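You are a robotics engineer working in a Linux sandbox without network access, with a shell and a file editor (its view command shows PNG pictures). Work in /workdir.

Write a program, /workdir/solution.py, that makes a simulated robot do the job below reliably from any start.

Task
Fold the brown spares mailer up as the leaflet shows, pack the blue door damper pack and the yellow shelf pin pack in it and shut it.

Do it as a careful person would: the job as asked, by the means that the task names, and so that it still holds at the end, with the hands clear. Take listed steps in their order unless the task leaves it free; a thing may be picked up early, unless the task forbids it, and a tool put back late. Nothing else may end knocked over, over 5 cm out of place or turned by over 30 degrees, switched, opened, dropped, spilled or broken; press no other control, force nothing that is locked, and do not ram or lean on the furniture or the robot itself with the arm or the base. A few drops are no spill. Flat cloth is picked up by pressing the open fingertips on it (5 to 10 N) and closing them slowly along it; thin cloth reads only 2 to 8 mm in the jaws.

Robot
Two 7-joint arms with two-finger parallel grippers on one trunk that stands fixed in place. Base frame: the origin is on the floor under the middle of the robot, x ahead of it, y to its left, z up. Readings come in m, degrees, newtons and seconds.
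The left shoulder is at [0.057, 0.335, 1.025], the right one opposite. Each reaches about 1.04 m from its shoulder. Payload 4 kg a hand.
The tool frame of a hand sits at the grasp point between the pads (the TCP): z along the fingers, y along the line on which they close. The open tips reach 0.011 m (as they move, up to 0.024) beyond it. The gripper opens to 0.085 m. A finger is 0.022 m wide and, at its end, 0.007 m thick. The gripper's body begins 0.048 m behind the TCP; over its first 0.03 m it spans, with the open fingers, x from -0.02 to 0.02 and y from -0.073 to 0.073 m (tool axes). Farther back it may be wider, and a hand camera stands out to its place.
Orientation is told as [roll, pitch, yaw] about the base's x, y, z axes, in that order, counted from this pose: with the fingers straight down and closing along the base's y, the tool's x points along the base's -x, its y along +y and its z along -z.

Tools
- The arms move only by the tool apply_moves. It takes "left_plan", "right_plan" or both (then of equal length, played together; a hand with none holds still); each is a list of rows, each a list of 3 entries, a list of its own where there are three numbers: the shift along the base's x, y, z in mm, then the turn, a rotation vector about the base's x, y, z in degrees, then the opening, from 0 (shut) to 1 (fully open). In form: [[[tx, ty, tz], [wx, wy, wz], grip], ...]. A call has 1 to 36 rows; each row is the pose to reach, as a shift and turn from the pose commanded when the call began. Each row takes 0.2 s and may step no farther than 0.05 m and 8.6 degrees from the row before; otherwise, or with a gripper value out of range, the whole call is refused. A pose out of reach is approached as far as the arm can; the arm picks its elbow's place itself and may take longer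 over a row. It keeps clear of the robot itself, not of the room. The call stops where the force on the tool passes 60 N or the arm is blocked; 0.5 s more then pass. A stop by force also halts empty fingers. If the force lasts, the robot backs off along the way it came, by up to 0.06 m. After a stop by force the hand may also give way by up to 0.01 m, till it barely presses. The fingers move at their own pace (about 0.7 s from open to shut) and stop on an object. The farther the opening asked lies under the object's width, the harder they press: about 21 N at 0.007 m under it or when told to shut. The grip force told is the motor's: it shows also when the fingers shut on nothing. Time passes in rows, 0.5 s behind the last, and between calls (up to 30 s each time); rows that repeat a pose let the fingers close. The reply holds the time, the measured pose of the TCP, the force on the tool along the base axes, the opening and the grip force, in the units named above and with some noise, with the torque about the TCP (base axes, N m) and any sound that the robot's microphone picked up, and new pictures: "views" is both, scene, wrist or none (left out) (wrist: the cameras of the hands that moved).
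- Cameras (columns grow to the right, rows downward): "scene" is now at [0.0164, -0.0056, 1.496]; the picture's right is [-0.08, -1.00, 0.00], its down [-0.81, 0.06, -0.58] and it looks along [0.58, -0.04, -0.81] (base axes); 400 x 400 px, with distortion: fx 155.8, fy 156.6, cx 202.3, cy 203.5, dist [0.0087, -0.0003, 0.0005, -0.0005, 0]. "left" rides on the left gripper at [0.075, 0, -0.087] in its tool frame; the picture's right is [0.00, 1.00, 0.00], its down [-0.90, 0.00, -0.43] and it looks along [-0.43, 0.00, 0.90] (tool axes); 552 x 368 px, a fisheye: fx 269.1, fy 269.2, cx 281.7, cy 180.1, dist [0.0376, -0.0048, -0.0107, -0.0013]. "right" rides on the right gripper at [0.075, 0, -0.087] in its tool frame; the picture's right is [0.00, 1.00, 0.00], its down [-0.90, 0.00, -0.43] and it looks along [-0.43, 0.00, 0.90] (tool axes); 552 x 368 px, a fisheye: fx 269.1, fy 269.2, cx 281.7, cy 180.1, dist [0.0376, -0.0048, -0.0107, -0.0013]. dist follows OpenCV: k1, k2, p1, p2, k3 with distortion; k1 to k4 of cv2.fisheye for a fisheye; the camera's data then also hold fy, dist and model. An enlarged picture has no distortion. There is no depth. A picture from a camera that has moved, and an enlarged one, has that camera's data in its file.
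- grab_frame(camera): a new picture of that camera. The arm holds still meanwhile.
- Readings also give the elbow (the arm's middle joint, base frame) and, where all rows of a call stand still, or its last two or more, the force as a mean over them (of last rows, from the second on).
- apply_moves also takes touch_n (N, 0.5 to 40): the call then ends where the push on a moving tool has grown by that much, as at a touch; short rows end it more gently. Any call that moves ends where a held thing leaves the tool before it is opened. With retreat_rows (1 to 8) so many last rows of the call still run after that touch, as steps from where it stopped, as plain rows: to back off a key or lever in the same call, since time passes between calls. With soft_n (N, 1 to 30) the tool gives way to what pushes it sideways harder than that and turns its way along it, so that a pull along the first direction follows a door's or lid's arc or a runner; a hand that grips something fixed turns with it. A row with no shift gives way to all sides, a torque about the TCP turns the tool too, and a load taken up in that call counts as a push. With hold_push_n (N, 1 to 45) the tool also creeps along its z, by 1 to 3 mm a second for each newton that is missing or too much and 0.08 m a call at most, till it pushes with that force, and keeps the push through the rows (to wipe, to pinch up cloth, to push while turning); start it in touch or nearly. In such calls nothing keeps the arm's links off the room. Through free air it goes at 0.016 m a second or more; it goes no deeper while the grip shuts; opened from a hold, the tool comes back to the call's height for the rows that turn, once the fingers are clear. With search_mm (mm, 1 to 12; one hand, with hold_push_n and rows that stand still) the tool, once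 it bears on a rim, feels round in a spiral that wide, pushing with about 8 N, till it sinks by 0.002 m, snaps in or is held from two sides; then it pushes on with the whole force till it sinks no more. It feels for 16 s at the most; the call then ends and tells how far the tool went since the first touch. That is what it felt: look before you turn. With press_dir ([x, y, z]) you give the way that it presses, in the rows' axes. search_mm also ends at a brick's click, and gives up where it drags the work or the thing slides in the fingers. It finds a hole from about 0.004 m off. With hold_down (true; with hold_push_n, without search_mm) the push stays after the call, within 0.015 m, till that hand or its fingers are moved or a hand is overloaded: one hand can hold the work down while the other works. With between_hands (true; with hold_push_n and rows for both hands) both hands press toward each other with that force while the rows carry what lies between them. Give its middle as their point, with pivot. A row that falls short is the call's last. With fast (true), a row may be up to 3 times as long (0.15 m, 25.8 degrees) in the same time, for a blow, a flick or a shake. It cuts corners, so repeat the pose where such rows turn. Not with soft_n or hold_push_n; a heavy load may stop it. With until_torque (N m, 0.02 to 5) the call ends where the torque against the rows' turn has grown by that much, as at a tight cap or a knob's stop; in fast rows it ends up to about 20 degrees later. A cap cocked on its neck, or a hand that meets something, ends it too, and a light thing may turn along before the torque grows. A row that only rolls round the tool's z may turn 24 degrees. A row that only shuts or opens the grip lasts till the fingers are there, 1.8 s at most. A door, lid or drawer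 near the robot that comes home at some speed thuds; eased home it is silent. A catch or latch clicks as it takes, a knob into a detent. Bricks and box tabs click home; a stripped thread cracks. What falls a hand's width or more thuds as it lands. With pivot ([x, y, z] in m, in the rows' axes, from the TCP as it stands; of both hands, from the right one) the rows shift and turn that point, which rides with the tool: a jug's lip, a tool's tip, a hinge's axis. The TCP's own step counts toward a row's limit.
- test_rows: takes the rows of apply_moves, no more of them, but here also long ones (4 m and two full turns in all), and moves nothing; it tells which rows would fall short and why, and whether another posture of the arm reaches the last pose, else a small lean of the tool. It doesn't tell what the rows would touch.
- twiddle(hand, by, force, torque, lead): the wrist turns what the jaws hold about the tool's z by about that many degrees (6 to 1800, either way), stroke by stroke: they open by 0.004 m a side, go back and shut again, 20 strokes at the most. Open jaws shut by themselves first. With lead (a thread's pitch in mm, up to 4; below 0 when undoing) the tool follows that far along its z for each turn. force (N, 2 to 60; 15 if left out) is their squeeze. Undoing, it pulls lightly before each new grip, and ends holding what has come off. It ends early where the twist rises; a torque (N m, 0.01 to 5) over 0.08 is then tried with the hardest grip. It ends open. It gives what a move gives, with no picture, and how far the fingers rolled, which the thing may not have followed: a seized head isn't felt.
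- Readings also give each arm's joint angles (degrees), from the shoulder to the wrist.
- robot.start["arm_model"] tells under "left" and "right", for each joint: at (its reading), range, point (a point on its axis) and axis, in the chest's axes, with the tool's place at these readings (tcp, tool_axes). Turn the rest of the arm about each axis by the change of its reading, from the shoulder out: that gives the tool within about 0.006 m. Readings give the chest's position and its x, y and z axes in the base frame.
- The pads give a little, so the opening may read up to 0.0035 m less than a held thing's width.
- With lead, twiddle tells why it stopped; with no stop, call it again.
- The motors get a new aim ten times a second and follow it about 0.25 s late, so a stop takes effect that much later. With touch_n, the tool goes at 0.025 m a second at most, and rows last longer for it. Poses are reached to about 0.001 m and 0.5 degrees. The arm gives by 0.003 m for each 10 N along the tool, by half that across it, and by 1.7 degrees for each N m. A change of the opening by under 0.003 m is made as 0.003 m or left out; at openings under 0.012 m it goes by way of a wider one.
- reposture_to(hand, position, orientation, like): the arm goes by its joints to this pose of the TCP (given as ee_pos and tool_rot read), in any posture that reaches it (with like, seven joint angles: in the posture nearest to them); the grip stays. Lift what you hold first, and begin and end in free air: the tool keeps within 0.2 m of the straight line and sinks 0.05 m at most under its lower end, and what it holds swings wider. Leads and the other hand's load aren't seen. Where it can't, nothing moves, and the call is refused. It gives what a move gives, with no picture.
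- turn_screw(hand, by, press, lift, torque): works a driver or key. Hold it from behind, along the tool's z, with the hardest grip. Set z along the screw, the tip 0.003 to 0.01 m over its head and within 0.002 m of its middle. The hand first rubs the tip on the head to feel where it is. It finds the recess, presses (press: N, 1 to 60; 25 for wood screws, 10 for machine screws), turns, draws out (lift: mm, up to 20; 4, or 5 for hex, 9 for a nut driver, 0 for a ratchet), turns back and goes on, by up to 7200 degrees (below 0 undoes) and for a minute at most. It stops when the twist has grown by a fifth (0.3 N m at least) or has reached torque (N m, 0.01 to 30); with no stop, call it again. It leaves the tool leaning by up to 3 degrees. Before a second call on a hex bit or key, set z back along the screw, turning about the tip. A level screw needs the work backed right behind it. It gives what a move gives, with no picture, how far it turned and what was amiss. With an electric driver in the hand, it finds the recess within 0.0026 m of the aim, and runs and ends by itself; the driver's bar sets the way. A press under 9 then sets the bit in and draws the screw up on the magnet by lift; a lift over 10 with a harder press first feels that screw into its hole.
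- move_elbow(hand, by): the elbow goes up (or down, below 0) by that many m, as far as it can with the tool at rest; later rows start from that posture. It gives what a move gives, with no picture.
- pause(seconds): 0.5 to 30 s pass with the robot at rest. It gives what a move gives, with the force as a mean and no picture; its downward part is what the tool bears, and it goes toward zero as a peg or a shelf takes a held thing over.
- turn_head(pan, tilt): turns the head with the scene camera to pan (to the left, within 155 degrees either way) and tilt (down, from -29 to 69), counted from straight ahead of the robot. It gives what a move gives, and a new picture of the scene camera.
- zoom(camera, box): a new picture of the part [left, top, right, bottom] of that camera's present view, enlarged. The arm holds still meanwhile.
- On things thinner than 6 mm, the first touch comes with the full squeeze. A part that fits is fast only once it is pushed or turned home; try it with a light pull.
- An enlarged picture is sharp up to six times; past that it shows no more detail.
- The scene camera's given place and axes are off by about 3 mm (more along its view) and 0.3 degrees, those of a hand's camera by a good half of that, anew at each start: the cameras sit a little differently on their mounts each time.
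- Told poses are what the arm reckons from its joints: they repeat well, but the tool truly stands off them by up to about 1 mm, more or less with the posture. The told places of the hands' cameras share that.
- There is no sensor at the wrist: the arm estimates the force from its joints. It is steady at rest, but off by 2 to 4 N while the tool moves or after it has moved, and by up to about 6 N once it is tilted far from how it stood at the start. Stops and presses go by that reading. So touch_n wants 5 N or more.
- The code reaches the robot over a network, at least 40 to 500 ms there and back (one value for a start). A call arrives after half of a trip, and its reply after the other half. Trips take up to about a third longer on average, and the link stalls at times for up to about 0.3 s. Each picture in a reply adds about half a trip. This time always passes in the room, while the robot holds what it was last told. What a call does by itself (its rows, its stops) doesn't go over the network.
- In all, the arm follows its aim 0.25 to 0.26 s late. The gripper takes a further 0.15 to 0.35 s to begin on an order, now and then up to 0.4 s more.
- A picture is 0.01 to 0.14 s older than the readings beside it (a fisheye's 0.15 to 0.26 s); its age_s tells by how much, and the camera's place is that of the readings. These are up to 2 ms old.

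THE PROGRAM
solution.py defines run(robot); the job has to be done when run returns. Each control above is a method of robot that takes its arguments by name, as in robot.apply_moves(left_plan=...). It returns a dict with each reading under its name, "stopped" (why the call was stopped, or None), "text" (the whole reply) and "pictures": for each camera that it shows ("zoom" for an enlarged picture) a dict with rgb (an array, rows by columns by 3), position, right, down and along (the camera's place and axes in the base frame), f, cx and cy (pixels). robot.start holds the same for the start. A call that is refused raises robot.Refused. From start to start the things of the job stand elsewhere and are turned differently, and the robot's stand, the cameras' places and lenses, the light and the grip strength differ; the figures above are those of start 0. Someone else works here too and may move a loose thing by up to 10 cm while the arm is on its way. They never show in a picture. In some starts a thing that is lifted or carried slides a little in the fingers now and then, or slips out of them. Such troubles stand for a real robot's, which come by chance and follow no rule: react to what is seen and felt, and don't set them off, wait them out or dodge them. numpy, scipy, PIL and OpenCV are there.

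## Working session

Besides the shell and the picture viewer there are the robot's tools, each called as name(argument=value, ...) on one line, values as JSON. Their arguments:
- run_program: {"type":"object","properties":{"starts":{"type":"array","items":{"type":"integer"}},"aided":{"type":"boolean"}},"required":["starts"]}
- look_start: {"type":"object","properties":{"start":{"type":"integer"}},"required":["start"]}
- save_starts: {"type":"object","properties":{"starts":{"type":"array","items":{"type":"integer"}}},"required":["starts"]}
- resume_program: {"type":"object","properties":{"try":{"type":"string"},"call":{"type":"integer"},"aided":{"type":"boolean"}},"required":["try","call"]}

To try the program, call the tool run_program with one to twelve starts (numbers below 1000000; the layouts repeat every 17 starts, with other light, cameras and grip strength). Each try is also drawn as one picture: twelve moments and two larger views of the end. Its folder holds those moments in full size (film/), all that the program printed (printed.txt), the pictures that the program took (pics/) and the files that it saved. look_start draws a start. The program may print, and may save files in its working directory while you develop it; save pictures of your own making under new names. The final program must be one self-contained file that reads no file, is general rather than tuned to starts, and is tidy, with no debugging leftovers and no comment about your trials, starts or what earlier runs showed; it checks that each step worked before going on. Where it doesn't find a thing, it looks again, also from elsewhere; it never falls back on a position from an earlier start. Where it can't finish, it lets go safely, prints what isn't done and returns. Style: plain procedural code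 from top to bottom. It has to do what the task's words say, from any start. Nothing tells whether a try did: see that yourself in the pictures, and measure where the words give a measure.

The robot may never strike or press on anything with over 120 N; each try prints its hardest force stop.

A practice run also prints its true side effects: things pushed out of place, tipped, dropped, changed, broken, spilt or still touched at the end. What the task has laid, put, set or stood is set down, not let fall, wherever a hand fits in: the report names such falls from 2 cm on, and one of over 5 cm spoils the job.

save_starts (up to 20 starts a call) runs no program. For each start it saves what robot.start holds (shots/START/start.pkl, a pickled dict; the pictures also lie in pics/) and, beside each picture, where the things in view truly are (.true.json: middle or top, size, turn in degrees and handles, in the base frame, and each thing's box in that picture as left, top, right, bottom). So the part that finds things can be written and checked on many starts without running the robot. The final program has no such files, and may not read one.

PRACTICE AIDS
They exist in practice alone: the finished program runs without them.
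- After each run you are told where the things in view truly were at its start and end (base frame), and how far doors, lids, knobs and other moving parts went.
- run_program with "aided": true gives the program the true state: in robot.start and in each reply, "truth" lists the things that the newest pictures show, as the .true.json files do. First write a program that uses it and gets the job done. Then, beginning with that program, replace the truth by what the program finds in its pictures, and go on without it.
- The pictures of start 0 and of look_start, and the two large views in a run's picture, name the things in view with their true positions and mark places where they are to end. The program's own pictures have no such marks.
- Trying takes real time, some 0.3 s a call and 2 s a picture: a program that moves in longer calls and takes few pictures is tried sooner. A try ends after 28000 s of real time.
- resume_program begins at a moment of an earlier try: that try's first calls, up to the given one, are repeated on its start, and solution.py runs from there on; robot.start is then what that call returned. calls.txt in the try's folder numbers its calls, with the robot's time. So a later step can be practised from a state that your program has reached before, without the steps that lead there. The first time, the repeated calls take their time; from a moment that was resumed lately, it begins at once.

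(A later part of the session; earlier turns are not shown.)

View /workdir/pics/leaf.png

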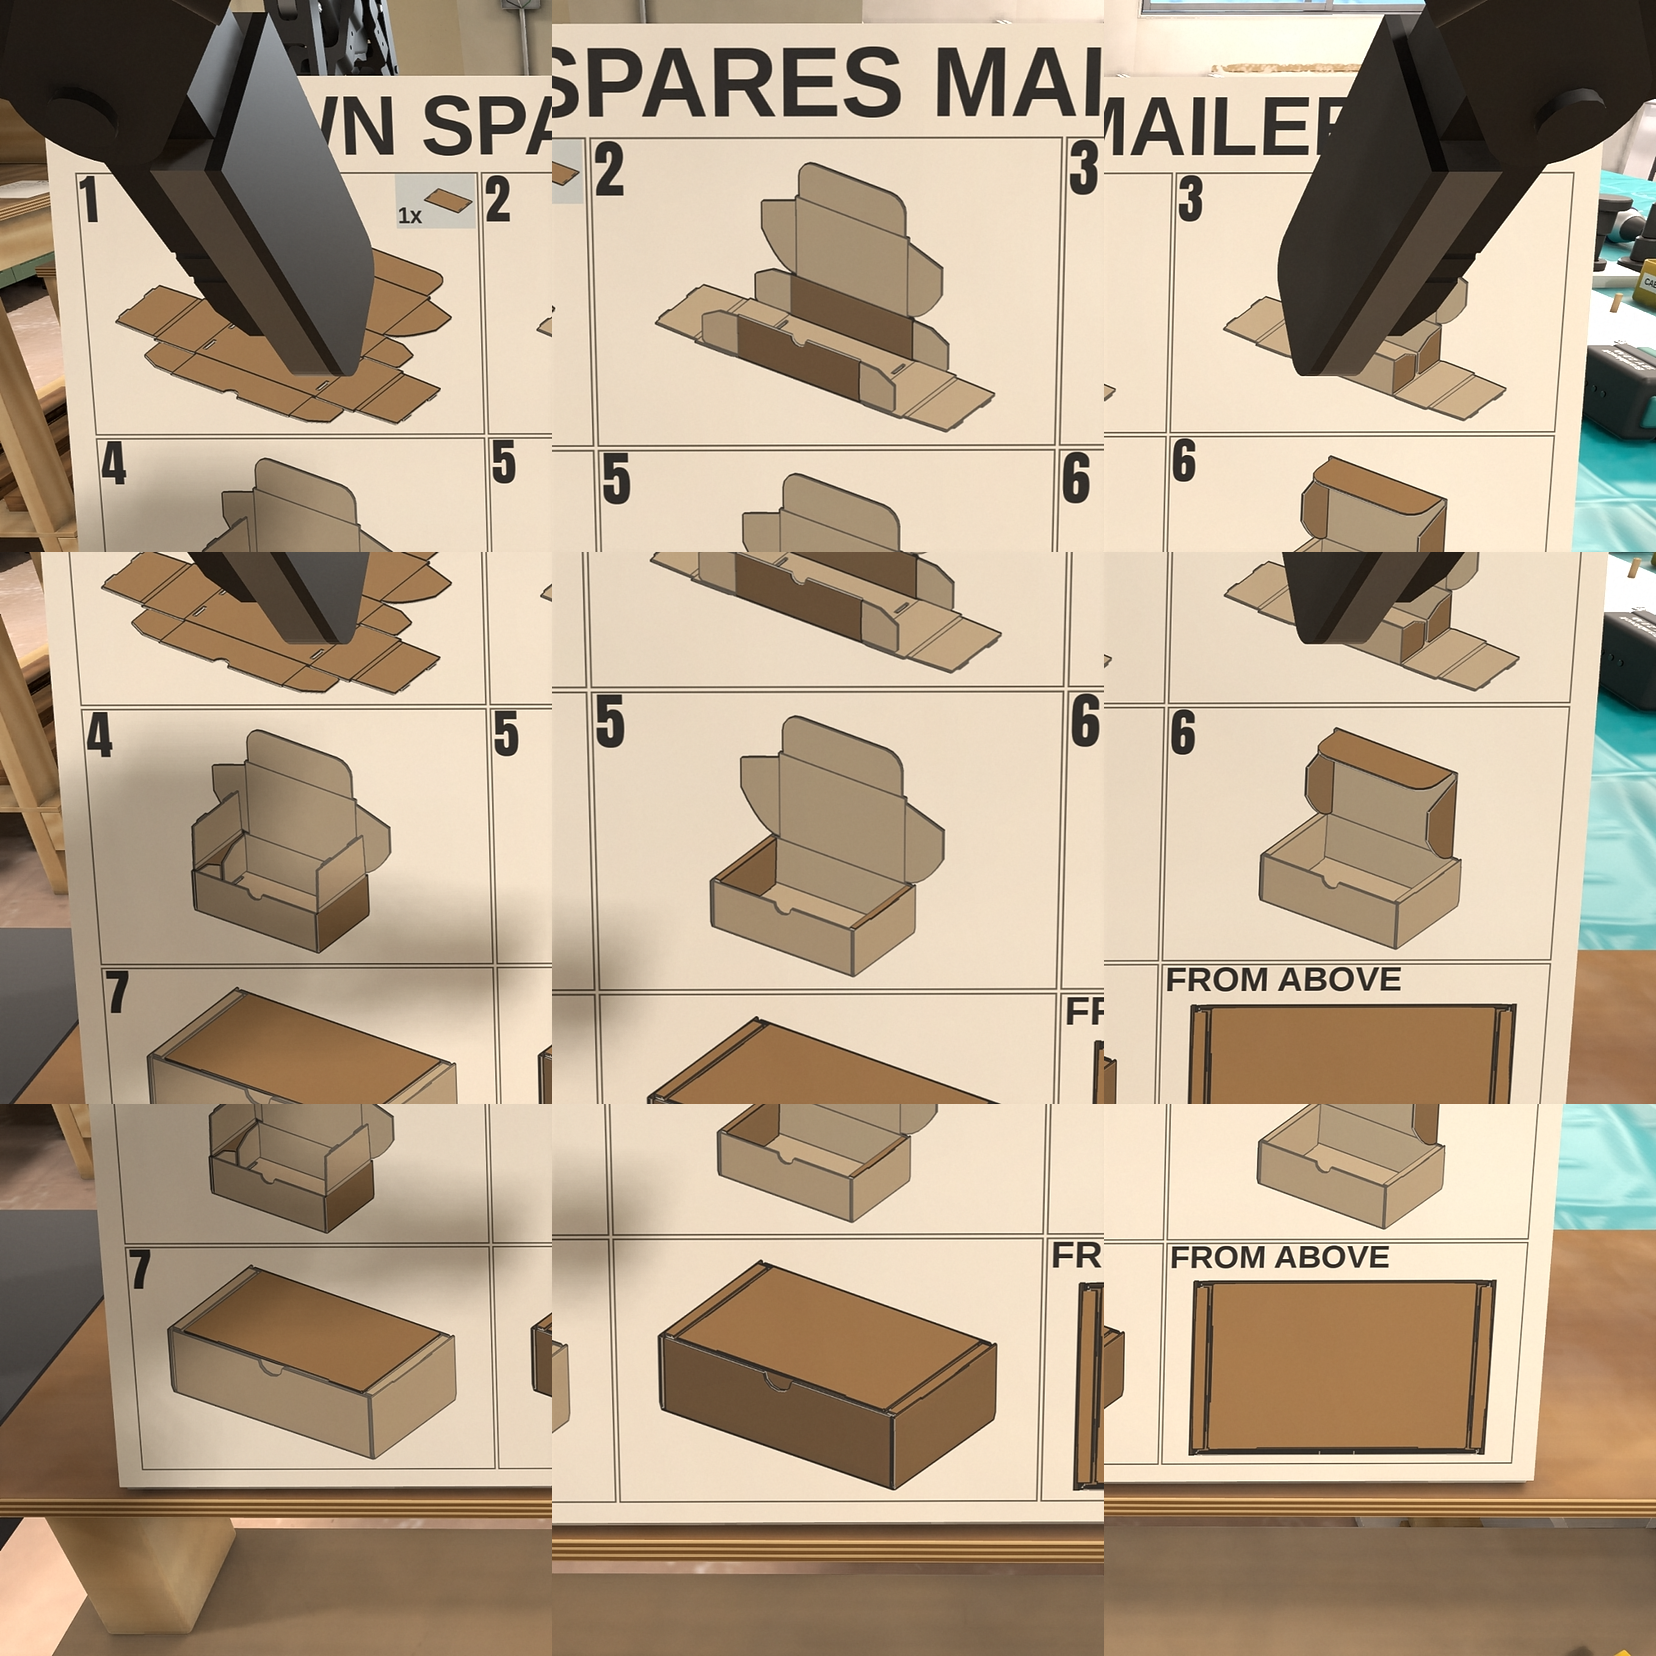

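```bash
cd /workdir; python3 -c "
import json,glob
f=sorted(glob.glob('shots/16/pics/*.true.json'))
for t in json.load(open(f[-1]))['things']: print(t)
"; cat runs/011_start16/solution.py | sed -n '/^def run/,$p'; cat runs/011_start16/printed.txt; cat runs/012_start16/solution.py | sed -n '/^def run/,$p'; cat runs/012_start16/printed.txt
```

```text
{'name': 'brown spares mailer', 'centre': [0.507, -0.06, 0.731], 'size': [0.186, 0.113, 0.003], 'yaw': 1.0, 'tilt': 0, 'foot_top_z': [0.73, 0.733], 'box': [226, 199, 256, 239]}
{'name': 'blue door damper pack', 'centre': [0.81, -0.031, 0.738], 'size': [0.09, 0.046, 0.017], 'yaw': -29.0, 'tilt': 0, 'foot_top_z': [0.73, 0.747], 'box': [233, 158, 251, 174]}
{'name': 'brown spares mailer inside', 'top': [0.507, -0.056, 0.733], 'size': [0.142, 0.086], 'yaw': 1.0}
{'name': 'yellow shelf pin pack', 'centre': [0.802, 0.067, 0.738], 'size': [0.09, 0.046, 0.017], 'yaw': -17.0, 'tilt': 0, 'foot_top_z': [0.73, 0.747], 'box': [215, 157, 231, 173]}
{'name': 'mailer leaflet', 'centre': [0.55, 0.333, 0.987], 'size': [0.42, 0.155, 0.283], 'yaw': 0.0, 'tilt': 0, 'foot_top_z': [0.845, 1.128], 'box': [92, 83, 179, 224]}
{'name': 'brown spares mailer tuck flap', 'centre': [0.502, 0.191, 0.731], 'handles': [[0.502, 0.21, 0.731]], 'moves': 'turns', 'axis': [1.0, 0.02, 0.0], 'pivot': [0.503, 0.165, 0.731], 'now': -0.0, 'shut_open': [90.0, 0.0], 'box': [176, 194, 195, 224]}
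{'name': 'brown spares mailer lid', 'centre': [0.504, 0.111, 0.731], 'moves': 'turns', 'axis': [1.0, 0.02, 0.0], 'pivot': [0.505, 0.056, 0.731], 'now': -0.0, 'shut_open': [90.0, 0.0], 'box': [187, 194, 218, 230]}
{'name': 'brown spares mailer right lid wing', 'centre': [0.607, 0.114, 0.731], 'handles': [[0.627, 0.126, 0.731]], 'moves': 'turns', 'axis': [0.02, -1.0, 0.0], 'pivot': [0.586, 0.111, 0.731], 'now': 0.0, 'shut_open': [90.0, 0.0], 'box': [197, 187, 218, 198]}
{'name': 'brown spares mailer left lid wing', 'centre': [0.4, 0.109, 0.731], 'handles': [[0.379, 0.121, 0.731]], 'moves': 'turns', 'axis': [-0.02, 1.0, 0.0], 'pivot': [0.422, 0.107, 0.731], 'now': 0.0, 'shut_open': [90.0, 0.0], 'box': [188, 226, 212, 239]}
{'name': 'brown spares mailer back wall', 'centre': [0.505, 0.027, 0.731], 'moves': 'turns', 'axis': [1.0, 0.02, 0.0], 'pivot': [0.506, -0.003, 0.731], 'now': -0.0, 'shut_open': [90.0, 0.0], 'box': [212, 197, 231, 234]}
{'name': 'brown spares mailer front wall', 'centre': [0.509, -0.145, 0.731], 'moves': 'turns', 'axis': [-1.0, -0.02, 0.0], 'pivot': [0.508, -0.116, 0.731], 'now': 0.0, 'shut_open': [90.0, 0.0], 'box': [255, 203, 269, 241]}
{'name': 'brown spares mailer right back ear', 'centre': [0.62, 0.027, 0.731], 'handles': [[0.64, 0.024, 0.731]], 'moves': 'turns', 'axis': [0.02, -1.0, 0.0], 'pivot': [0.595, 0.029, 0.731], 'now': 0.0, 'shut_open': [90.0, 0.0], 'box': [219, 189, 232, 199]}
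{'name': 'brown spares mailer left back ear', 'centre': [0.391, 0.023, 0.731], 'handles': [[0.371, 0.018, 0.731]], 'moves': 'turns', 'axis': [-0.02, 1.0, 0.0], 'pivot': [0.415, 0.025, 0.731], 'now': 0.0, 'shut_open': [90.0, 0.0], 'box': [212, 231, 226, 245]}
{'name': 'brown spares mailer left front ear', 'centre': [0.394, -0.147, 0.731], 'handles': [[0.374, -0.143, 0.731]], 'moves': 'turns', 'axis': [-0.02, 1.0, 0.0], 'pivot': [0.419, -0.148, 0.731], 'now': -0.0, 'shut_open': [90.0, 0.0], 'box': [255, 238, 268, 252]}
{'name': 'brown spares mailer right front ear', 'centre': [0.624, -0.142, 0.731], 'handles': [[0.643, -0.138, 0.731]], 'moves': 'turns', 'axis': [0.02, -1.0, 0.0], 'pivot': [0.599, -0.145, 0.731], 'now': -0.0, 'shut_open': [90.0, 0.0], 'box': [256, 194, 268, 204]}
{'name': 'brown spares mailer left outer wall', 'centre': [0.384, -0.062, 0.731], 'moves': 'turns', 'axis': [-0.02, 1.0, 0.0], 'pivot': [0.414, -0.062, 0.731], 'now': -0.0, 'shut_open': [90.0, 0.0], 'box': [224, 234, 255, 253]}
def run(robot):
    init(robot); setbox([507,-60],1.2); S['vl']=400
    t0=time.time()
    take(robot.grab_frame(camera='scene'))
    zl=lean(40,-1); X=[0,-1,0]; c=(-11,0,0)
    go(left=[BP([0,40,20],zl,[0,1,0],1),BP([0,-40,25],zl,[0,1,0],1,c),BP([0,-40,18],zl,[0,1,0],1,c)],right=[BP([0,-190,10],lean(30),X,1,c)])
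    go(left=[BP([0,-40,12],zl,[0,1,0],1,c)],step=3)
    go(left=[BP([0,-105,12],zl,[0,1,0],1,c)],step=8,settle=1); rep('drag','left')
    setbox()
    go(left=[BP([0,-42,22],zl,[0,1,0],1,c),BP([0,-42,10],zl,[0,1,0],1,c)],right=[BP([0,-130,-15],lean(30),X,1,c)]); rep('hold','left','right')
    def arc(t,r): t=np.radians(t); return [0,-56.4-r*np.cos(t)-1.5*np.sin(t),1.5+r*np.sin(t)-1.5*np.cos(t)]
    def fw(): return S['T']['front wall']['now']
    def to(*ts): go(right=[BP(arc(t,48),lean(30),X,1,c) for t in ts],step=10); rep(f'to {ts[-1]} {fw()}','right')
    go(right=[BP([0,-105,-15],lean(30),X,1,c)])
    to(10,30); to(0,-20); to(0,20,40,60); to(30,0); to(30,60,75,90); to(80); to(70); to(60); to(30)
    take(robot.pause(seconds=5)); rep(f'wait {fw()}')
    go(left=[BP([0,-42,25],zl,[0,1,0],1,c),BP([0,25,25],zl,[0,1,0],1,c),BP([0,25,10],zl,[0,1,0],1,c)])
    to(60,80,100,120); to(100,80,60); to(80,100,120,135,150); snap((0,-30,30)); to(130,100,80)
    take(robot.pause(seconds=10)); rep(f'wait {fw()}')
    take(robot.pause(seconds=10)); rep(f'wait {fw()}')
    snap((0,-30,30))
    print(time.time()-t0)
drag t=45 l:[  1.9 -96.2   9.5] F[1.9 5.6 6.6]  [0.51, -0.115, 0.731] 2.0 0
hold t=47 l:[  1.6 -33.6   9.4] F[-0.1  4.7  9.7] r:[  -1.  -138.9  -20.7] F[-2.   2.5  1.1]  [0.51, -0.115, 0.731] 2.0 0
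to 30 34.6 t=50 r:[  -0.8 -108.6   17.2] F[-0.7 -2.1 -4.1] FW=35 [0.51, -0.115, 0.731] 2.0 0
to -20 14.2 t=52 r:[  -0.6 -110.3  -22.5] F[-1.3  0.2  0.8] FW=14 [0.51, -0.115, 0.731] 2.0 0
to 60 59.1 t=54 r:[ -1.  -91.3  35.3] F[-1.8 -2.4 -2.1] FW=59 [0.51, -0.115, 0.731] 2.0 0
to 0 27.3 t=56 r:[  -0.2 -113.6   -5.8] F[-2.1  1.2  1.7] FW=27 [0.51, -0.115, 0.731] 2.0 0
to 90 88.7 t=59 r:[ -0.7 -68.4  43.4] F[-1.5 -2.1 -1.1] FW=89 [0.51, -0.115, 0.731] 2.0 0
to 80 79.6 t=60 r:[ -0.8 -75.8  42.9] F[-1.8 -0.  -1.9] FW=80 [0.51, -0.115, 0.731] 2.0 0
to 70 70.4 t=61 r:[ -0.9 -83.3  40.6] F[-1.9  0.6 -2.3] FW=70 [0.51, -0.115, 0.731] 2.0 0
to 60 60.0 t=62 r:[ -1.  -91.1  36.4] F[-1.5  1.2 -1.7] FW=60 [0.51, -0.115, 0.731] 2.0 0
to 30 43.3 t=64 r:[  -0.3 -107.5   18.3] F[-0.3  0.2  1.4] FW=43 [0.51, -0.115, 0.731] 2.0 0
wait 43.3 t=69 FW=43 [0.51, -0.115, 0.731] 2.0 0
to 120 118.4 t=74 r:[ -0.8 -44.7  38.6] F[-0.1 -3.8  1. ] FW=118 [0.51, -0.115, 0.732] 2.0 0
to 60 60.4 t=76 r:[ -0.7 -90.7  36.4] F[-1.2  1.4  0.4] FW=60 [0.51, -0.115, 0.731] 2.0 0
to 150 142.0 t=79 r:[ -0.4 -29.1  26.1] F[-4.5 -9.3 10. ] FW=142 LFE=-13 RFE=-13 [0.51, -0.115, 0.731] 2.0 0
to 80 80.1 t=82 r:[ -0.3 -75.8  43.1] F[-1.4  1.1 -0.9] FW=80 LFE=-6 RFE=-6 [0.51, -0.115, 0.731] 2.0 0
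wait 80.5 t=92 FW=80 LFE=-6 RFE=-6 [0.51, -0.115, 0.731] 2.0 0
wait 80.6 t=103 FW=81 LFE=-6 RFE=-6 [0.51, -0.115, 0.731] 2.0 0
209.3341987133026
def run(robot):
    init(robot); S['vl']=400
    t0=time.time()
    take(robot.grab_frame(camera='scene')); setbox()
    zl=lean(40,-1); X=[0,-1,0]; c=(-11,0,0)
    def arc(t,r): t=np.radians(t); return [0,-56.4-r*np.cos(t)-1.5*np.sin(t),1.5+r*np.sin(t)-1.5*np.cos(t)]
    def to(*ts): go(right=[BP(arc(t,48),lean(30),X,1,c) for t in ts],step=15); rep(f'to {ts[-1]} {now("front wall")}','right')
    to(50); to(80,100,120,135); take(robot.pause(seconds=10)); to(100,70,50)
    to(80,100,120,135,150); to(160); to(170); to(180);  snap((0,-30,30)); to(150,130,100,70,50)
    snap((0,-30,30))
    th=np.radians(now('front wall')); u=np.array([0,-np.cos(th),np.sin(th)]); n=np.array([0,np.sin(th),np.cos(th)]); ex=np.array([-1.,0,0])
    H=np.array([-90,-56.4,1.5])
    def ear(ph,g,h=22,r=34,extra=0):
        ph=np.radians(ph); e=ex*np.cos(ph)+n*np.sin(ph); m=ex*np.sin(ph)-n*np.cos(ph)
        q=H+h*u+r*e+(1.5+extra+11*abs(m@ex)+3.5*abs(m@n))*m
        return BP(q-n*(g*42.5+3.5),-u,[-1,0,0],g)
    go(right=[BP([0,-130,100],lean(30),X,.6),ear(0,.6,90,extra=8),ear(0,.6,extra=8)]); rep('ear0','right')
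    for ps in ((0,20,40),(60,80),(100,120),(135,150)):
        go(right=[ear(p,.6) for p in ps],step=15); rep(f'ear{ps[-1]}','right')
    snap((-60,-30,30),150)
    def pin(g): return BP(H+22*u-34*ex,-u,[-1,0,0],g)
    go(right=[pin(.4),pin(.2),pin(0.),pin(0.),pin(0.)]); rep(f'pinch {S["r"]["right_gripper_width"]}','right')
    snap((-60,-30,30),150)
    go(right=[pin(.5),BP(H+22*u-34*ex+10*n,-u,[-1,0,0],1),BP(H+100*u-34*ex+10*n,-u,[-1,0,0],1)],step=15); rep(f'off','right')
    snap((-60,-30,30),150)
    print(time.time()-t0)
to 50 74.7 t=84 r:[ -0.3 -97.8  31.6] F[-1.3  0.6  0.1] FW=75 LFE=-6 RFE=-6 [0.51, -0.115, 0.731] 2.0 0
to 135 134.8 t=86 r:[  0.  -33.2  31.1] F[-0.9 -1.5  2.8] FW=135 LFE=-6 RFE=-6 [0.51, -0.115, 0.731] 2.0 0
to 50 76.5 t=99 r:[  0.1 -97.3  31.8] F[-2.3  0.1  1.2] FW=76 LFE=-6 RFE=-6 [0.51, -0.115, 0.731] 2.0 0
to 150 143.1 t=101 r:[  0.6 -28.5  25.6] F[-2.5 -7.7 10.6] FW=143 LFE=-16 RFE=-16 [0.51, -0.115, 0.731] 2.0 0
to 160 148.3 t=102 r:[  0.8 -25.8  21.8] F[-3.8 -9.3 17.1] FW=148 LFE=-30 RFE=-30 [0.51, -0.115, 0.731] 2.0 0
to 170 154.7 t=104 r:[  1.3 -23.6  18.3] F[ -7.3 -10.2  26.5] FW=155 LFE=-54 RFE=-54 [0.51, -0.115, 0.731] 2.0 0
to 180 161.1 t=105 r:[  1.4 -22.5  15.9] F[ -9.1 -10.8  38.2] FW=161 LFE=-78 RFE=-78 [0.51, -0.115, 0.731] 2.0 0
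to 50 90.7 t=108 r:[  0.  -97.8  31.7] F[-2.6  1.2  0.4] FW=91 LFE=-39 RFE=-39 [0.51, -0.115, 0.731] 2.0 0
ear0 t=113 r:[-124.6  -98.8   23.2] F[-0.4  0.6  0.7] FW=91 LFE=-39 RFE=-39 [0.51, -0.115, 0.731] 2.0 0
ear40 t=114 r:[-123.9  -71.4   23.2] F[0.7 0.8 0.9] FW=91 LFE=-39 RFE=-39 [0.51, -0.115, 0.731] 2.0 0
ear80 t=116 r:[-109.2  -53.5   23.2] F[-0.2  0.2  1.6] FW=91 LFE=-34 RFE=-39 [0.511, -0.115, 0.731] 2.0 0
ear120 t=117 r:[-83.5 -49.5  23.5] F[ 0.1 -0.7  0.6] FW=91 LFE=-34 RFE=-39 [0.511, -0.115, 0.731] 2.0 0
ear150 t=118 r:[-65.6 -59.4  23.4] F[0.5 1.  0.5] FW=91 LFE=-34 RFE=-39 [0.511, -0.115, 0.731] 2.0 0
pinch 0.0028 t=121 r:[-55.7 -56.2  22.7] F[ 3.1 -2.6  1.3] FW=91 LFE=-34 RFE=-39 [0.511, -0.115, 0.731] 2.0 0
off t=124 r:[-56.1 -44.6 101.2] F[ 0.7 -0.5 -0.1] FW=91 LFE=-34 RFE=-39 [0.51, -0.115, 0.731] 2.0 0
119.64262294769287
```

```bash
cd /workdir; python3 -c "
import json,glob,pickle,numpy as np
for s in range(17):
    T={t['name']:t for t in json.load(open(f'shots/{s}/pics/000_scene.true.json'))['things']}
    st=pickle.load(open(f'shots/{s}/start.pkl','rb'))
    m=T['brown spares mailer'];o=[]
    for k in ('blue door damper pack','yellow shelf pin pack'):
        t=T.get(k); o.append((t['centre'][:2],t['yaw'],t['size']) if t else None)
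    print(s,m['centre'],m['yaw'],m['size'],*o,T['mailer leaflet']['centre'][:2])
    print('    L',np.round(st['left_ee_pos'],2),st['left_tool_rot'],st['left_joint angles'][-1],'R',np.round(st['right_ee_pos'],2),st['right_tool_rot'],st['right_joint angles'][-1])
print(st['arm_model']['right']); print(st.keys())
"
```

```text
0 [0.6, -0.11, 0.731] 71.0 [0.186, 0.113, 0.003] ([0.825, -0.097], 65.0, [0.09, 0.046, 0.017]) ([0.783, 0.115], -158.0, [0.09, 0.046, 0.017]) [0.539, 0.235]
    L [0.33 0.55 1.07] [0.0, 0.0, -0.1] -140.2 R [ 0.52 -0.34  1.01] [0.0, -0.1, -0.1] 150.2
1 [0.53, 0.034, 0.731] -71.0 [0.186, 0.113, 0.003] ([0.833, -0.117], 18.0, [0.09, 0.046, 0.017]) ([0.846, 0.063], 117.0, [0.09, 0.046, 0.017]) [0.55, 0.334]
    L [0.48 0.26 1.07] [-0.1, 0.0, 0.0] 153.5 R [ 0.49 -0.24  1.02] [0.0, 0.0, 0.0] 147.8
2 [0.623, 0.029, 0.731] 96.0 [0.186, 0.113, 0.003] ([0.779, -0.162], 175.0, [0.09, 0.046, 0.017]) ([0.853, 0.042], -100.0, [0.09, 0.046, 0.017]) [0.612, 0.286]
    L [0.52 0.17 1.04] [0.0, 0.0, 0.0] 144.4 R [ 0.51 -0.18  1.03] [0.0, 0.0, 0.0] 142.8
3 [0.582, -0.048, 0.731] -16.0 [0.186, 0.113, 0.003] ([0.83, 0.078], -4.0, [0.09, 0.046, 0.017]) ([0.82, -0.178], 151.0, [0.09, 0.046, 0.017]) [0.55, 0.234]
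    L [0.44 0.12 1.06] [0.0, 0.1, -0.1] 137.4 R [ 0.54 -0.26  0.98] [0.0, 0.0, 0.0] 145.5
4 [0.504, -0.046, 0.731] 13.0 [0.186, 0.113, 0.003] ([0.808, -0.115], 9.0, [0.09, 0.046, 0.017]) ([0.727, 0.12], 38.0, [0.09, 0.046, 0.017]) [0.55, 0.334]
    L [0.43 0.15 1.07] [0.0, 0.0, 0.0] 144.2 R [ 0.52 -0.3   1.  ] [0.0, 0.0, 0.0] 150.8
5 [0.511, -0.056, 0.731] 135.0 [0.186, 0.113, 0.003] ([0.797, -0.145], -73.0, [0.09, 0.046, 0.017]) ([0.786, -0.005], 80.0, [0.09, 0.046, 0.017]) [0.55, 0.284]
    L [0.5  0.2  1.02] [0.0, 0.0, 0.0] 149.9 R [ 0.49 -0.24  0.99] [0.0, 0.1, 0.0] 146.6
6 [0.524, -0.053, 0.731] -95.0 [0.186, 0.113, 0.003] ([0.915, 0.051], 126.0, [0.09, 0.046, 0.017]) ([0.811, 0.151], -5.0, [0.09, 0.046, 0.017]) [0.65, 0.284]
    L [0.4  0.22 0.97] [0.0, -0.1, -0.2] 153.4 R [ 0.53 -0.27  0.98] [0.0, 0.0, 0.0] 146.1
7 [0.524, 0.092, 0.731] 55.0 [0.186, 0.113, 0.003] ([0.856, 0.126], -97.0, [0.09, 0.046, 0.017]) ([0.768, -0.016], 146.0, [0.09, 0.046, 0.017]) [0.55, 0.433]
    L [0.5  0.34 1.07] [-0.1, -0.1, 0.0] 151.7 R [ 0.52 -0.15  0.97] [0.0, 0.0, -0.1] 141.2
8 [0.599, 0.074, 0.731] 17.0 [0.186, 0.113, 0.003] ([0.819, -0.108], -114.0, [0.09, 0.046, 0.017]) ([0.895, 0.111], 84.0, [0.09, 0.046, 0.017]) [0.6, 0.333]
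    L [0.46 0.28 1.07] [0.0, 0.0, 0.0] 125.3 R [ 0.42 -0.18  1.07] [0.1, -0.1, -0.1] 144.5
9 [0.606, 0.016, 0.731] 73.0 [0.186, 0.113, 0.003] ([0.826, -0.081], 34.0, [0.09, 0.046, 0.017]) ([0.908, 0.029], -155.0, [0.09, 0.046, 0.017]) [0.65, 0.384]
    L [0.43 0.17 1.06] [0.0, 0.0, 0.0] 145.4 R [ 0.51 -0.2   1.05] [0.0, 0.1, -0.3] 144.3
10 [0.556, -0.113, 0.731] -2.0 [0.186, 0.113, 0.003] ([0.831, -0.011], -137.0, [0.09, 0.046, 0.017]) ([0.851, 0.165], -56.0, [0.09, 0.046, 0.017]) [0.55, 0.333]
    L [0.51 0.19 1.01] [0.0, -0.1, 0.0] 145.4 R [ 0.43 -0.18  1.06] [0.0, -0.1, -0.1] 144.5
11 [0.506, -0.071, 0.731] -27.0 [0.186, 0.113, 0.003] ([0.767, -0.045], 105.0, [0.09, 0.046, 0.017]) ([0.73, 0.211], 147.0, [0.09, 0.046, 0.017]) [0.55, 0.334]
    L [0.49 0.23 1.  ] [0.0, 0.0, 0.1] 152.1 R [ 0.54 -0.3   0.98] [0.0, -0.1, 0.0] 143.7
12 [0.568, 0.017, 0.731] -14.0 [0.186, 0.113, 0.003] ([0.812, -0.092], 27.0, [0.09, 0.046, 0.017]) ([0.82, 0.095], -14.0, [0.09, 0.046, 0.017]) [0.539, 0.387]
    L [0.51 0.19 1.01] [0.0, 0.1, 0.0] 146.4 R [ 0.5  -0.22  0.97] [0.0, 0.0, 0.0] 141.0
13 [0.578, 0.009, 0.731] 10.0 [0.186, 0.113, 0.003] ([0.873, -0.168], 60.0, [0.09, 0.046, 0.017]) ([0.896, 0.028], 142.0, [0.09, 0.046, 0.017]) [0.6, 0.283]
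    L [0.5  0.2  1.03] [0.0, 0.0, 0.0] 145.8 R [ 0.48 -0.26  1.06] [0.0, -0.1, -0.1] 139.8
14 [0.563, -0.078, 0.731] 41.0 [0.186, 0.113, 0.003] ([0.837, -0.028], -88.0, [0.09, 0.046, 0.017]) ([0.885, 0.136], 2.0, [0.09, 0.046, 0.017]) [0.6, 0.283]
    L [0.51 0.2  1.01] [0.0, 0.0, -0.1] 147.4 R [ 0.5  -0.22  1.02] [0.0, -0.1, -0.1] 139.6
15 [0.563, 0.05, 0.731] 30.0 [0.186, 0.113, 0.003] ([0.798, -0.058], 166.0, [0.09, 0.046, 0.017]) ([0.842, 0.105], -152.0, [0.09, 0.046, 0.017]) [0.623, 0.333]
    L [0.49 0.23 1.07] [-0.1, 0.0, -0.1] 149.3 R [ 0.52 -0.16  1.  ] [0.0, 0.0, 0.1] 143.9
16 [0.507, -0.06, 0.731] 1.0 [0.186, 0.113, 0.003] ([0.81, -0.031], -29.0, [0.09, 0.046, 0.017]) ([0.802, 0.067], -17.0, [0.09, 0.046, 0.017]) [0.55, 0.333]
    L [0.52 0.17 1.01] [0.0, 0.0, 0.0] 141.5 R [ 0.5  -0.21  1.05] [0.0, 0.0, -0.1] 144.8
{'at': [-17.39, 29.03, -52.98, 79.86, 23.0, 82.26, 144.84], 'range': [[-175.0, 175.0], [-126.0, 126.0], [-175.0, 175.0], [2.0, 145.0], [-175.0, 175.0], [-117.0, 117.0], [-175.0, 175.0]], 'point': [[0.06, -0.33, -0.1284], [0.0584, -0.3351, 0.0], [0.1539, -0.3717, 0.1839], [0.2482, -0.3973, 0.3704], [0.4142, -0.2736, 0.345], [0.5, -0.2131, 0.3308], [0.5, -0.2128, 0.1634]], 'axis': [[0.0, 0.0, 1.0], [0.2989, 0.9543, 0.0], [-0.4631, 0.1451, -0.8743], [-0.4862, 0.7833, 0.3875], [-0.811, -0.5695, 0.1336], [-0.5746, 0.8184, 0.0002], [-0.0008, -0.0008, 1.0]], 'slides': [False, False, False, False, False, False, False], 'tcp': [0.5001, -0.2127, 0.0213], 'tool_axes': [[-1.0, 0.0015, -0.0008], [0.0015, 1.0, 0.0008], [0.0008, 0.0008, -1.0]]}
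dict_keys(['stopped', 'text', 'clock', 'left_ee_pos', 'left_tool_rot', 'left_contact_force', 'left_ft_torque', 'left_gripper_width', 'left_finger_force', 'left_joint angles', 'left_elbow', 'right_ee_pos', 'right_tool_rot', 'right_contact_force', 'right_ft_torque', 'right_gripper_width', 'right_finger_force', 'right_joint angles', 'right_elbow', 'chest position', 'chest axes', 'head pan, tilt', 'pictures', 'arm_model'])
```

View /workdir/pics/all_scene.png

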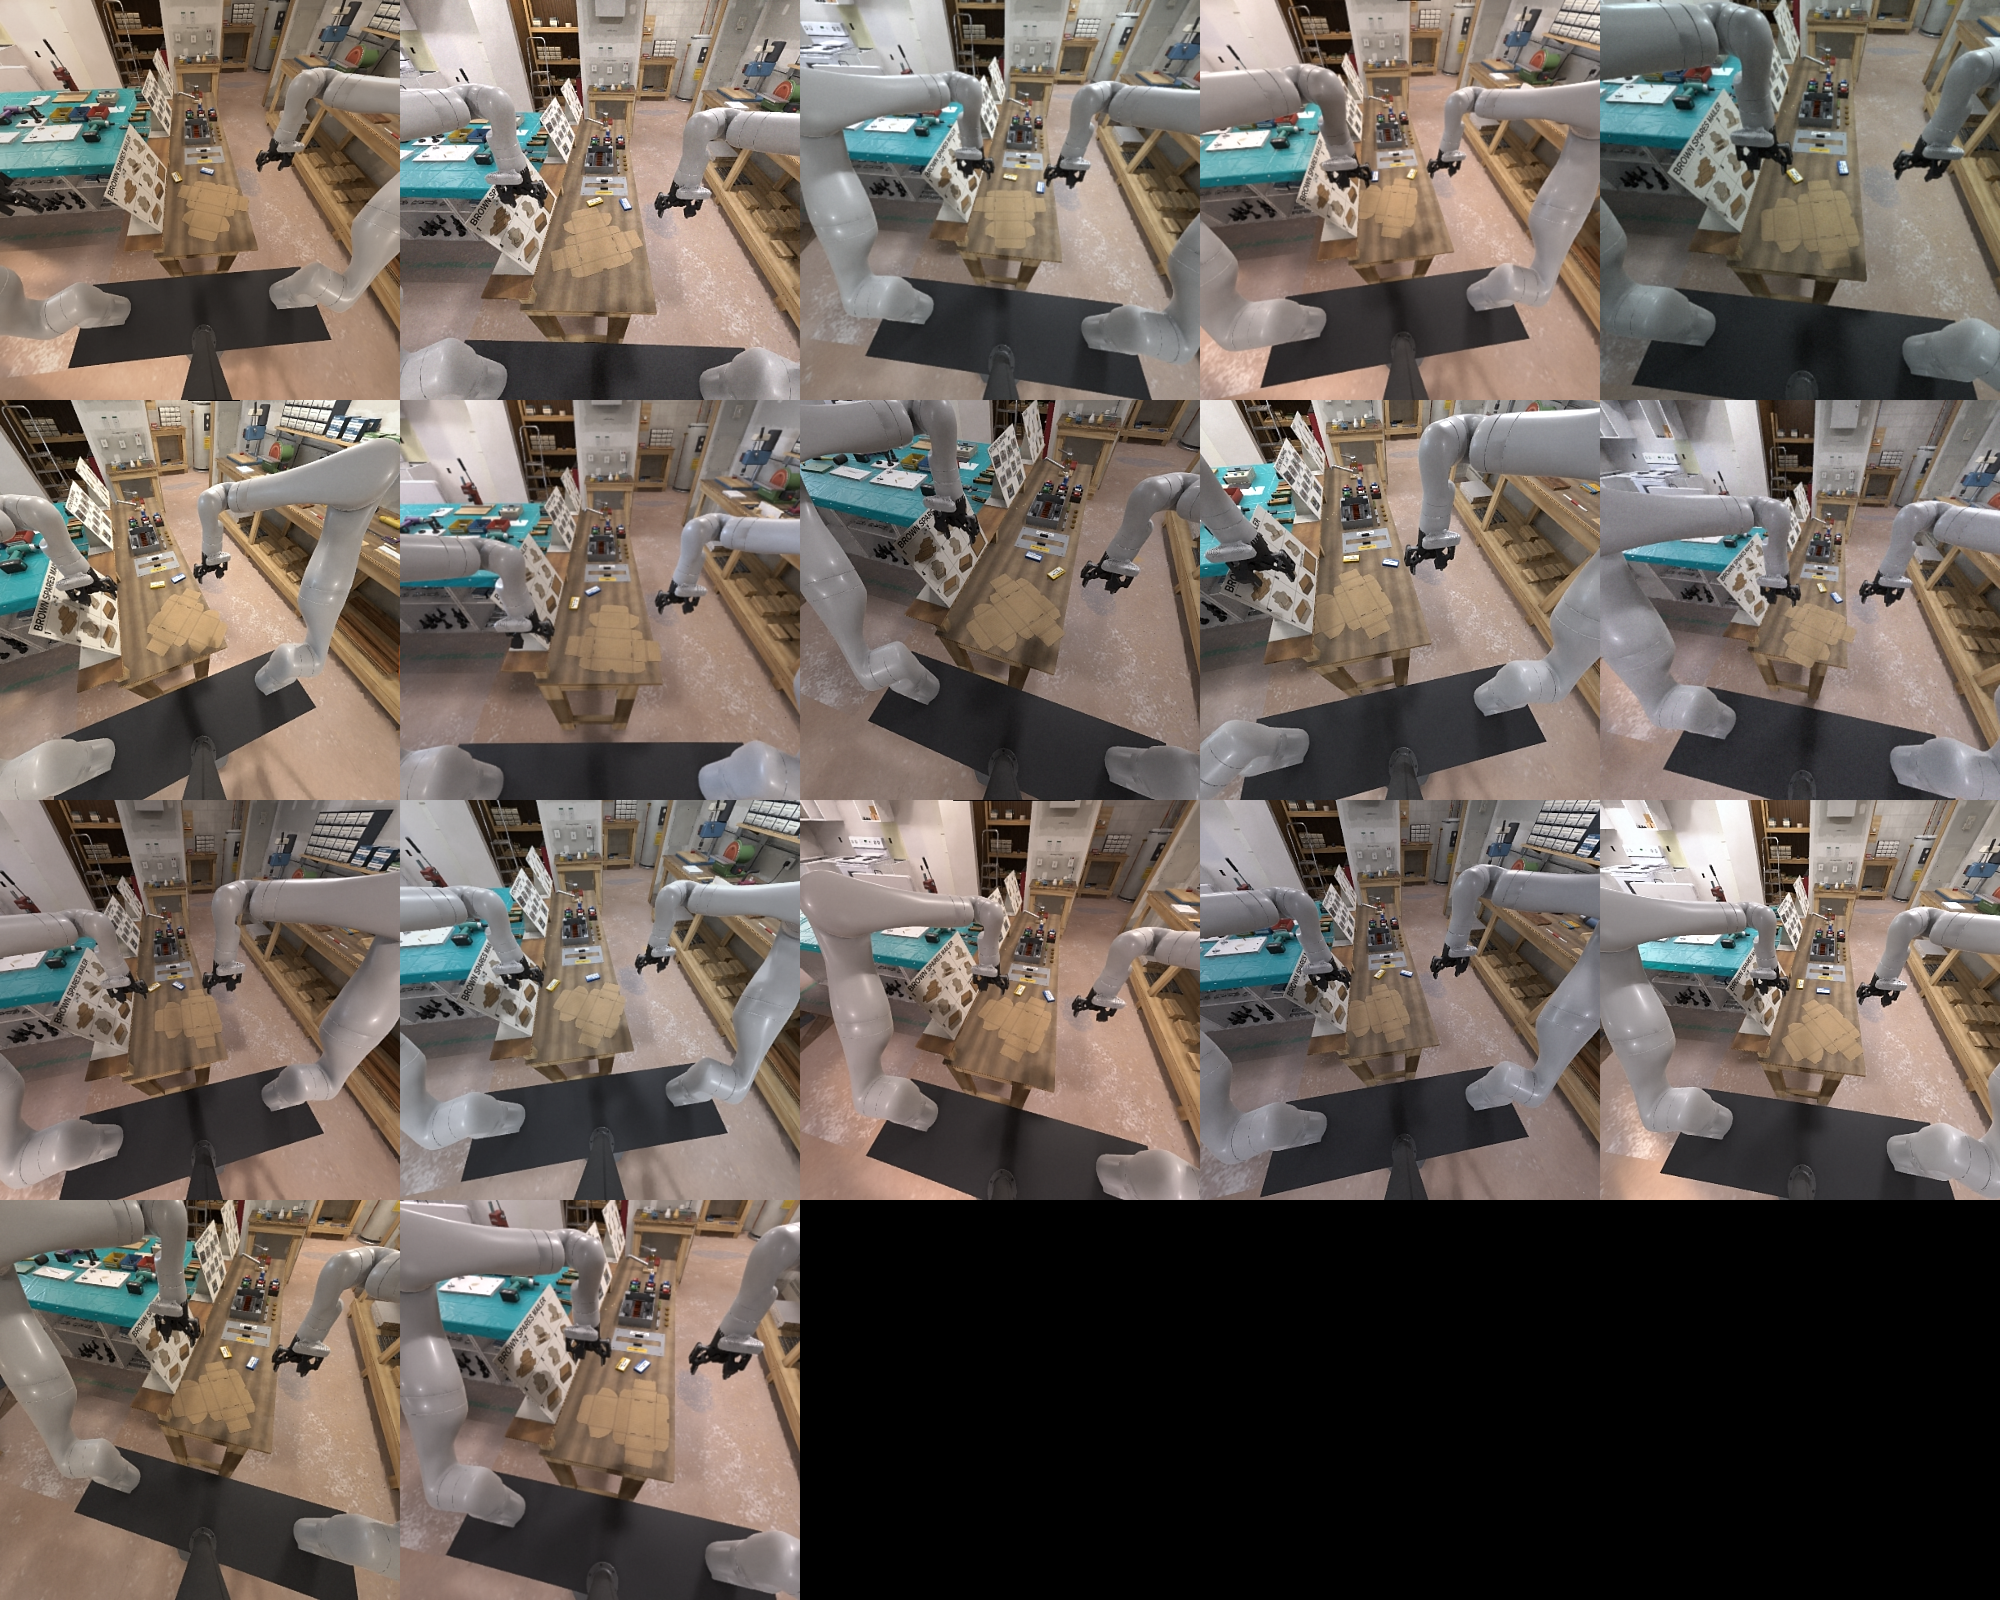

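```bash
cd /workdir
cat > lib.py <<'E'
import numpy as np
import cv2
from scipy.spatial.transform import Rotation

HANDS = ("left", "right")
DOWN = np.diag([-1.0, 1.0, -1.0])
S = {}


def turned(v, degrees):
    c, s = np.cos(np.radians(degrees)), np.sin(np.radians(degrees))
    return np.array([c * v[0] - s * v[1], s * v[0] + c * v[1], *v[2:]], float)


def wrapped(degrees):
    return (degrees + 180.0) % 360.0 - 180.0


def pose(tip, yaw, grip, lean=(0, 0)):
    return np.array([*tip, *lean, yaw, grip], float)


def tip_length(grip):
    s = np.clip((grip * 42.5 + 7.7) / 57.15, 0, 1)
    return 24 - 25.36 * (0.9909 - np.sqrt(1 - s * s))


def tool_of(p):
    axes = (Rotation.from_rotvec([-p[4], p[3], 0], degrees=True)
            * Rotation.from_euler("z", p[5], degrees=True)).as_matrix() @ DOWN
    return p[:3] - axes[:, 2] * tip_length(p[6]), axes


def measured(hand):
    reply, aim = S["reply"], S["aim"][hand]
    axes = Rotation.from_euler("xyz", reply[hand + "_tool_rot"], degrees=True).as_matrix() @ DOWN
    back = -axes[:, 2]
    lean = back[:2] * np.degrees(np.arccos(min(back[2], 1))) / max(np.hypot(*back[:2]), 1e-9)
    upright = Rotation.from_rotvec([lean[1], -lean[0], 0], degrees=True).as_matrix() @ axes
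    yaw = np.degrees(np.arctan2(-upright[1, 0], -upright[0, 0]))
    tip = np.array(reply[hand + "_ee_pos"]) * 1000 + axes[:, 2] * tip_length(aim[6])
    return pose(tip, aim[5] + wrapped(yaw - aim[5]), aim[6], lean)


def force(hand):
    return np.array(S["reply"][hand + "_contact_force"])


def width(hand):
    return S["reply"][hand + "_gripper_width"] * 1000


def call(name, **arguments):
    S["reply"] = getattr(S["robot"], name)(**arguments)
    return S["reply"]


def begin(robot):
    S.update(robot=robot, reply=robot.start, aim={})
    for hand, sign in zip(HANDS, (-1, 1)):
        yaw = sign * (robot.start[hand + "_joint angles"][6] - 145)
        S["aim"][hand] = pose((0, 0, 0), yaw, min(1, width(hand) / 85))
        S["aim"][hand] = measured(hand)


def move(left=None, right=None, step=45.0, turn=8.2, rest=0, **options):
    paths = {h: w for h, w in zip(HANDS, (left, right)) if w is not None}
    now = {h: S["aim"][h] for h in paths}
    rows = []
    for i in range(max(map(len, paths.values()))):
        goal = {h: w[min(i, len(w) - 1)] for h, w in paths.items()}
        count = 1
        while True:
            leg = [{h: now[h] + (goal[h] - now[h]) * j / count for h in paths} for j in range(count + 1)]
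            worst = 0
            for h in paths:
                places, axes = zip(*(tool_of(row[h]) for row in leg))
                turns = Rotation.from_matrix(np.array(axes))
                worst = max(worst, np.linalg.norm(np.diff(places, axis=0), axis=1).max() / step,
                            np.degrees((turns[1:] * turns[:-1].inv()).magnitude().max()) / turn)
            if worst <= 1.0001:
                break
            count = max(count + 1, int(count * worst))
        rows += leg[1:]
        now = goal
    rows += rows[-1:] * rest
    while rows:
        plans, count = {}, min(36, len(rows))
        for h in paths:
            place0, axes0 = tool_of(S["aim"][h])
            plans[h] = []
            for row in rows[:count]:
                place, axes = tool_of(row[h])
                spin = Rotation.from_matrix(axes @ axes0.T).as_rotvec(degrees=True)
                if np.linalg.norm(spin) > 168:
                    break
                plans[h].append([(place - place0).tolist(), spin.tolist(), float(np.clip(row[h][6], 0, 1))])
            count = len(plans[h])
        reply = call("apply_moves", **{h + "_plan": plans[h][:count] for h in paths}, **options)
        for h in paths:
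            S["aim"][h] = rows[count - 1][h]
            if reply["stopped"] or "hold_push_n" in options:
                S["aim"][h] = measured(h)
        if reply["stopped"]:
            return False
        rows = rows[count:]
    return True


def shifted(hand, by=(0, 0, 0), grip=None):
    p = S["aim"][hand].copy()
    p[:3] += by
    if grip is not None:
        p[2] -= tip_length(grip) - tip_length(p[6])
        p[6] = grip
    return p
E
cat > dev.py <<'E'


# ---- development helpers
import time, pickle
np.set_printoptions(precision=1, suppress=True, linewidth=200)
T = {}
def absorb(r):
    for t in r.get('truth', []) or []:
        T[t['name'].replace('brown spares mailer ', '')] = t
    for c, p in (r.get('pictures') or {}).items(): S['pic_' + c] = p
def call(name, **arguments):
    r = S["reply"] = getattr(S["robot"], name)(**arguments)
    absorb(r)
    if name == 'apply_moves':
        extra = ' '.join(l for l in r['text'].split('\n') if not l.startswith(('left_', 'right_', 'chest', 'head', 'clock', 'left joint', 'right joint'))).strip()
        if r['stopped'] or extra: print('   >', 'STOP' if r['stopped'] else '', extra[:S.get('vl', 200)])
    return r
def start(robot):
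    absorb(robot.start); begin(robot); S['t0'] = time.time()
def true_box():
    m = T['brown spares mailer']; return np.array([m['centre'][0] * 1000, m['centre'][1] * 1000, m['yaw']])
def short(n): return ''.join(w[0] for w in n.split()).upper() if n != 'lid' else 'lid'
def angles():
    seen = {t['name'].replace('brown spares mailer ', ''): t for t in S['reply'].get('truth', []) or []}
    return ' '.join(f"{short(n)}={t['now']:.0f}" for n, t in sorted(seen.items()) if 'now' in t and abs(t['now']) > 0.6)
def rep(tag, *hs):
    m = T.get('brown spares mailer', {}); out = []
    for h in hs:
        p = measured(h)[:3]; f = force(h)
        if 'frame' in S:
            fx, fy, fz, fa = S['frame']; p = turned(p - [fx, fy, fz], -fa); f = turned(f, -fa)
        out.append(f"{h[0]}:{p} F{f}")
    print(tag, f"t={S['reply']['clock']:.0f}", *out, angles(), [round(1000 * c) for c in m.get('centre', [])], m.get('yaw'), m.get('tilt'))
def snap(at=(0, 0, 30), size=200):
    p = S['pic_scene']; fx, fy, fz, fa = S['frame']; X = (np.array([fx, fy, fz]) + turned(at, fa)) / 1000
    d = X - p['position']; z = d @ p['along']; u = p['cx'] + p['f'] * (d @ p['right']) / z; v = p['cy'] + p['f'] * (d @ p['down']) / z
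    w = p['f'] * size / 1000 / z
    call('zoom', camera='scene', box=[float(max(0, u - w)), float(max(0, v - w)), float(min(400, u + w)), float(min(400, v + w))])
def wide():
    call('grab_frame', camera='scene')
E
cat > mk.sh <<'E'
#!/bin/bash
cd /workdir; cat lib.py dev.py "$@" > solution.py; python3 -m py_compile solution.py && echo built
E
chmod +x mk.sh
cat > e3.py <<'E'

def slide(box, goal, press):
    """Two hands press on the flat blank and carry it toward goal."""
    change = wrapped(goal[2] - box[2]); part = min(1, 70 / max(abs(change), 1e-6))
    change *= part; shift = (goal[:2] - box[:2]) * part
    pairs = [((125, 0), (-125, 0)), ((-125, 0), (125, 0)), ((0, 180), (0, -70)), ((0, -70), (0, 180)),
             ((60, 180), (-110, -35)), ((-60, 180), (110, -35)), ((-110, -35), (60, 180)), ((110, -35), (-60, 180))]
    pair = max(pairs, key=lambda q: turned(np.subtract(*q) / np.linalg.norm(np.subtract(*q)), box[2] + change / 2)[1])
    def at(i, t, z): return pose([*(box[:2] + shift * t + turned(pair[i], box[2] + change * t)), 730 + z], 0, 0)
    move(left=[at(0, 0, 60), at(0, 0, 10)], right=[at(1, 0, 60), at(1, 0, 10)])
    move(left=[at(0, 0, -press)], right=[at(1, 0, -press)], step=5); rep(f'press {pair}', 'left', 'right')
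    ts = np.linspace(0, 1, 9)[1:]
    move(left=[at(0, t, -press) for t in ts], right=[at(1, t, -press) for t in ts], step=15); rep(f'moved {box + [*shift, change]}', 'left', 'right')
    move(left=[at(0, 1, 60)], right=[at(1, 1, 60)]); rep('up')

def run(robot):
    start(robot)
    lf = np.array(T['mailer leaflet']['centre']) * 1000; edge = lf[1] - 530
    box = true_box()
    l = S['aim']['left'].copy(); l[2] = 1190
    move(left=[l, pose([450, edge + 330, 1190], 0, 0), pose([450, edge + 330, 950], 0, 0)], right=[pose([450, edge + 30, 950], 0, 0)])
    print(S['reply']['left_joint angles'], S['reply']['right_joint angles'])
    for press in (2, 5, 2):
        box = true_box()
        slide(box, np.array([490, edge + 170, 0]), press)
    print(time.time() - S['t0'])
E
./mk.sh e3.py
```

```text
built
```

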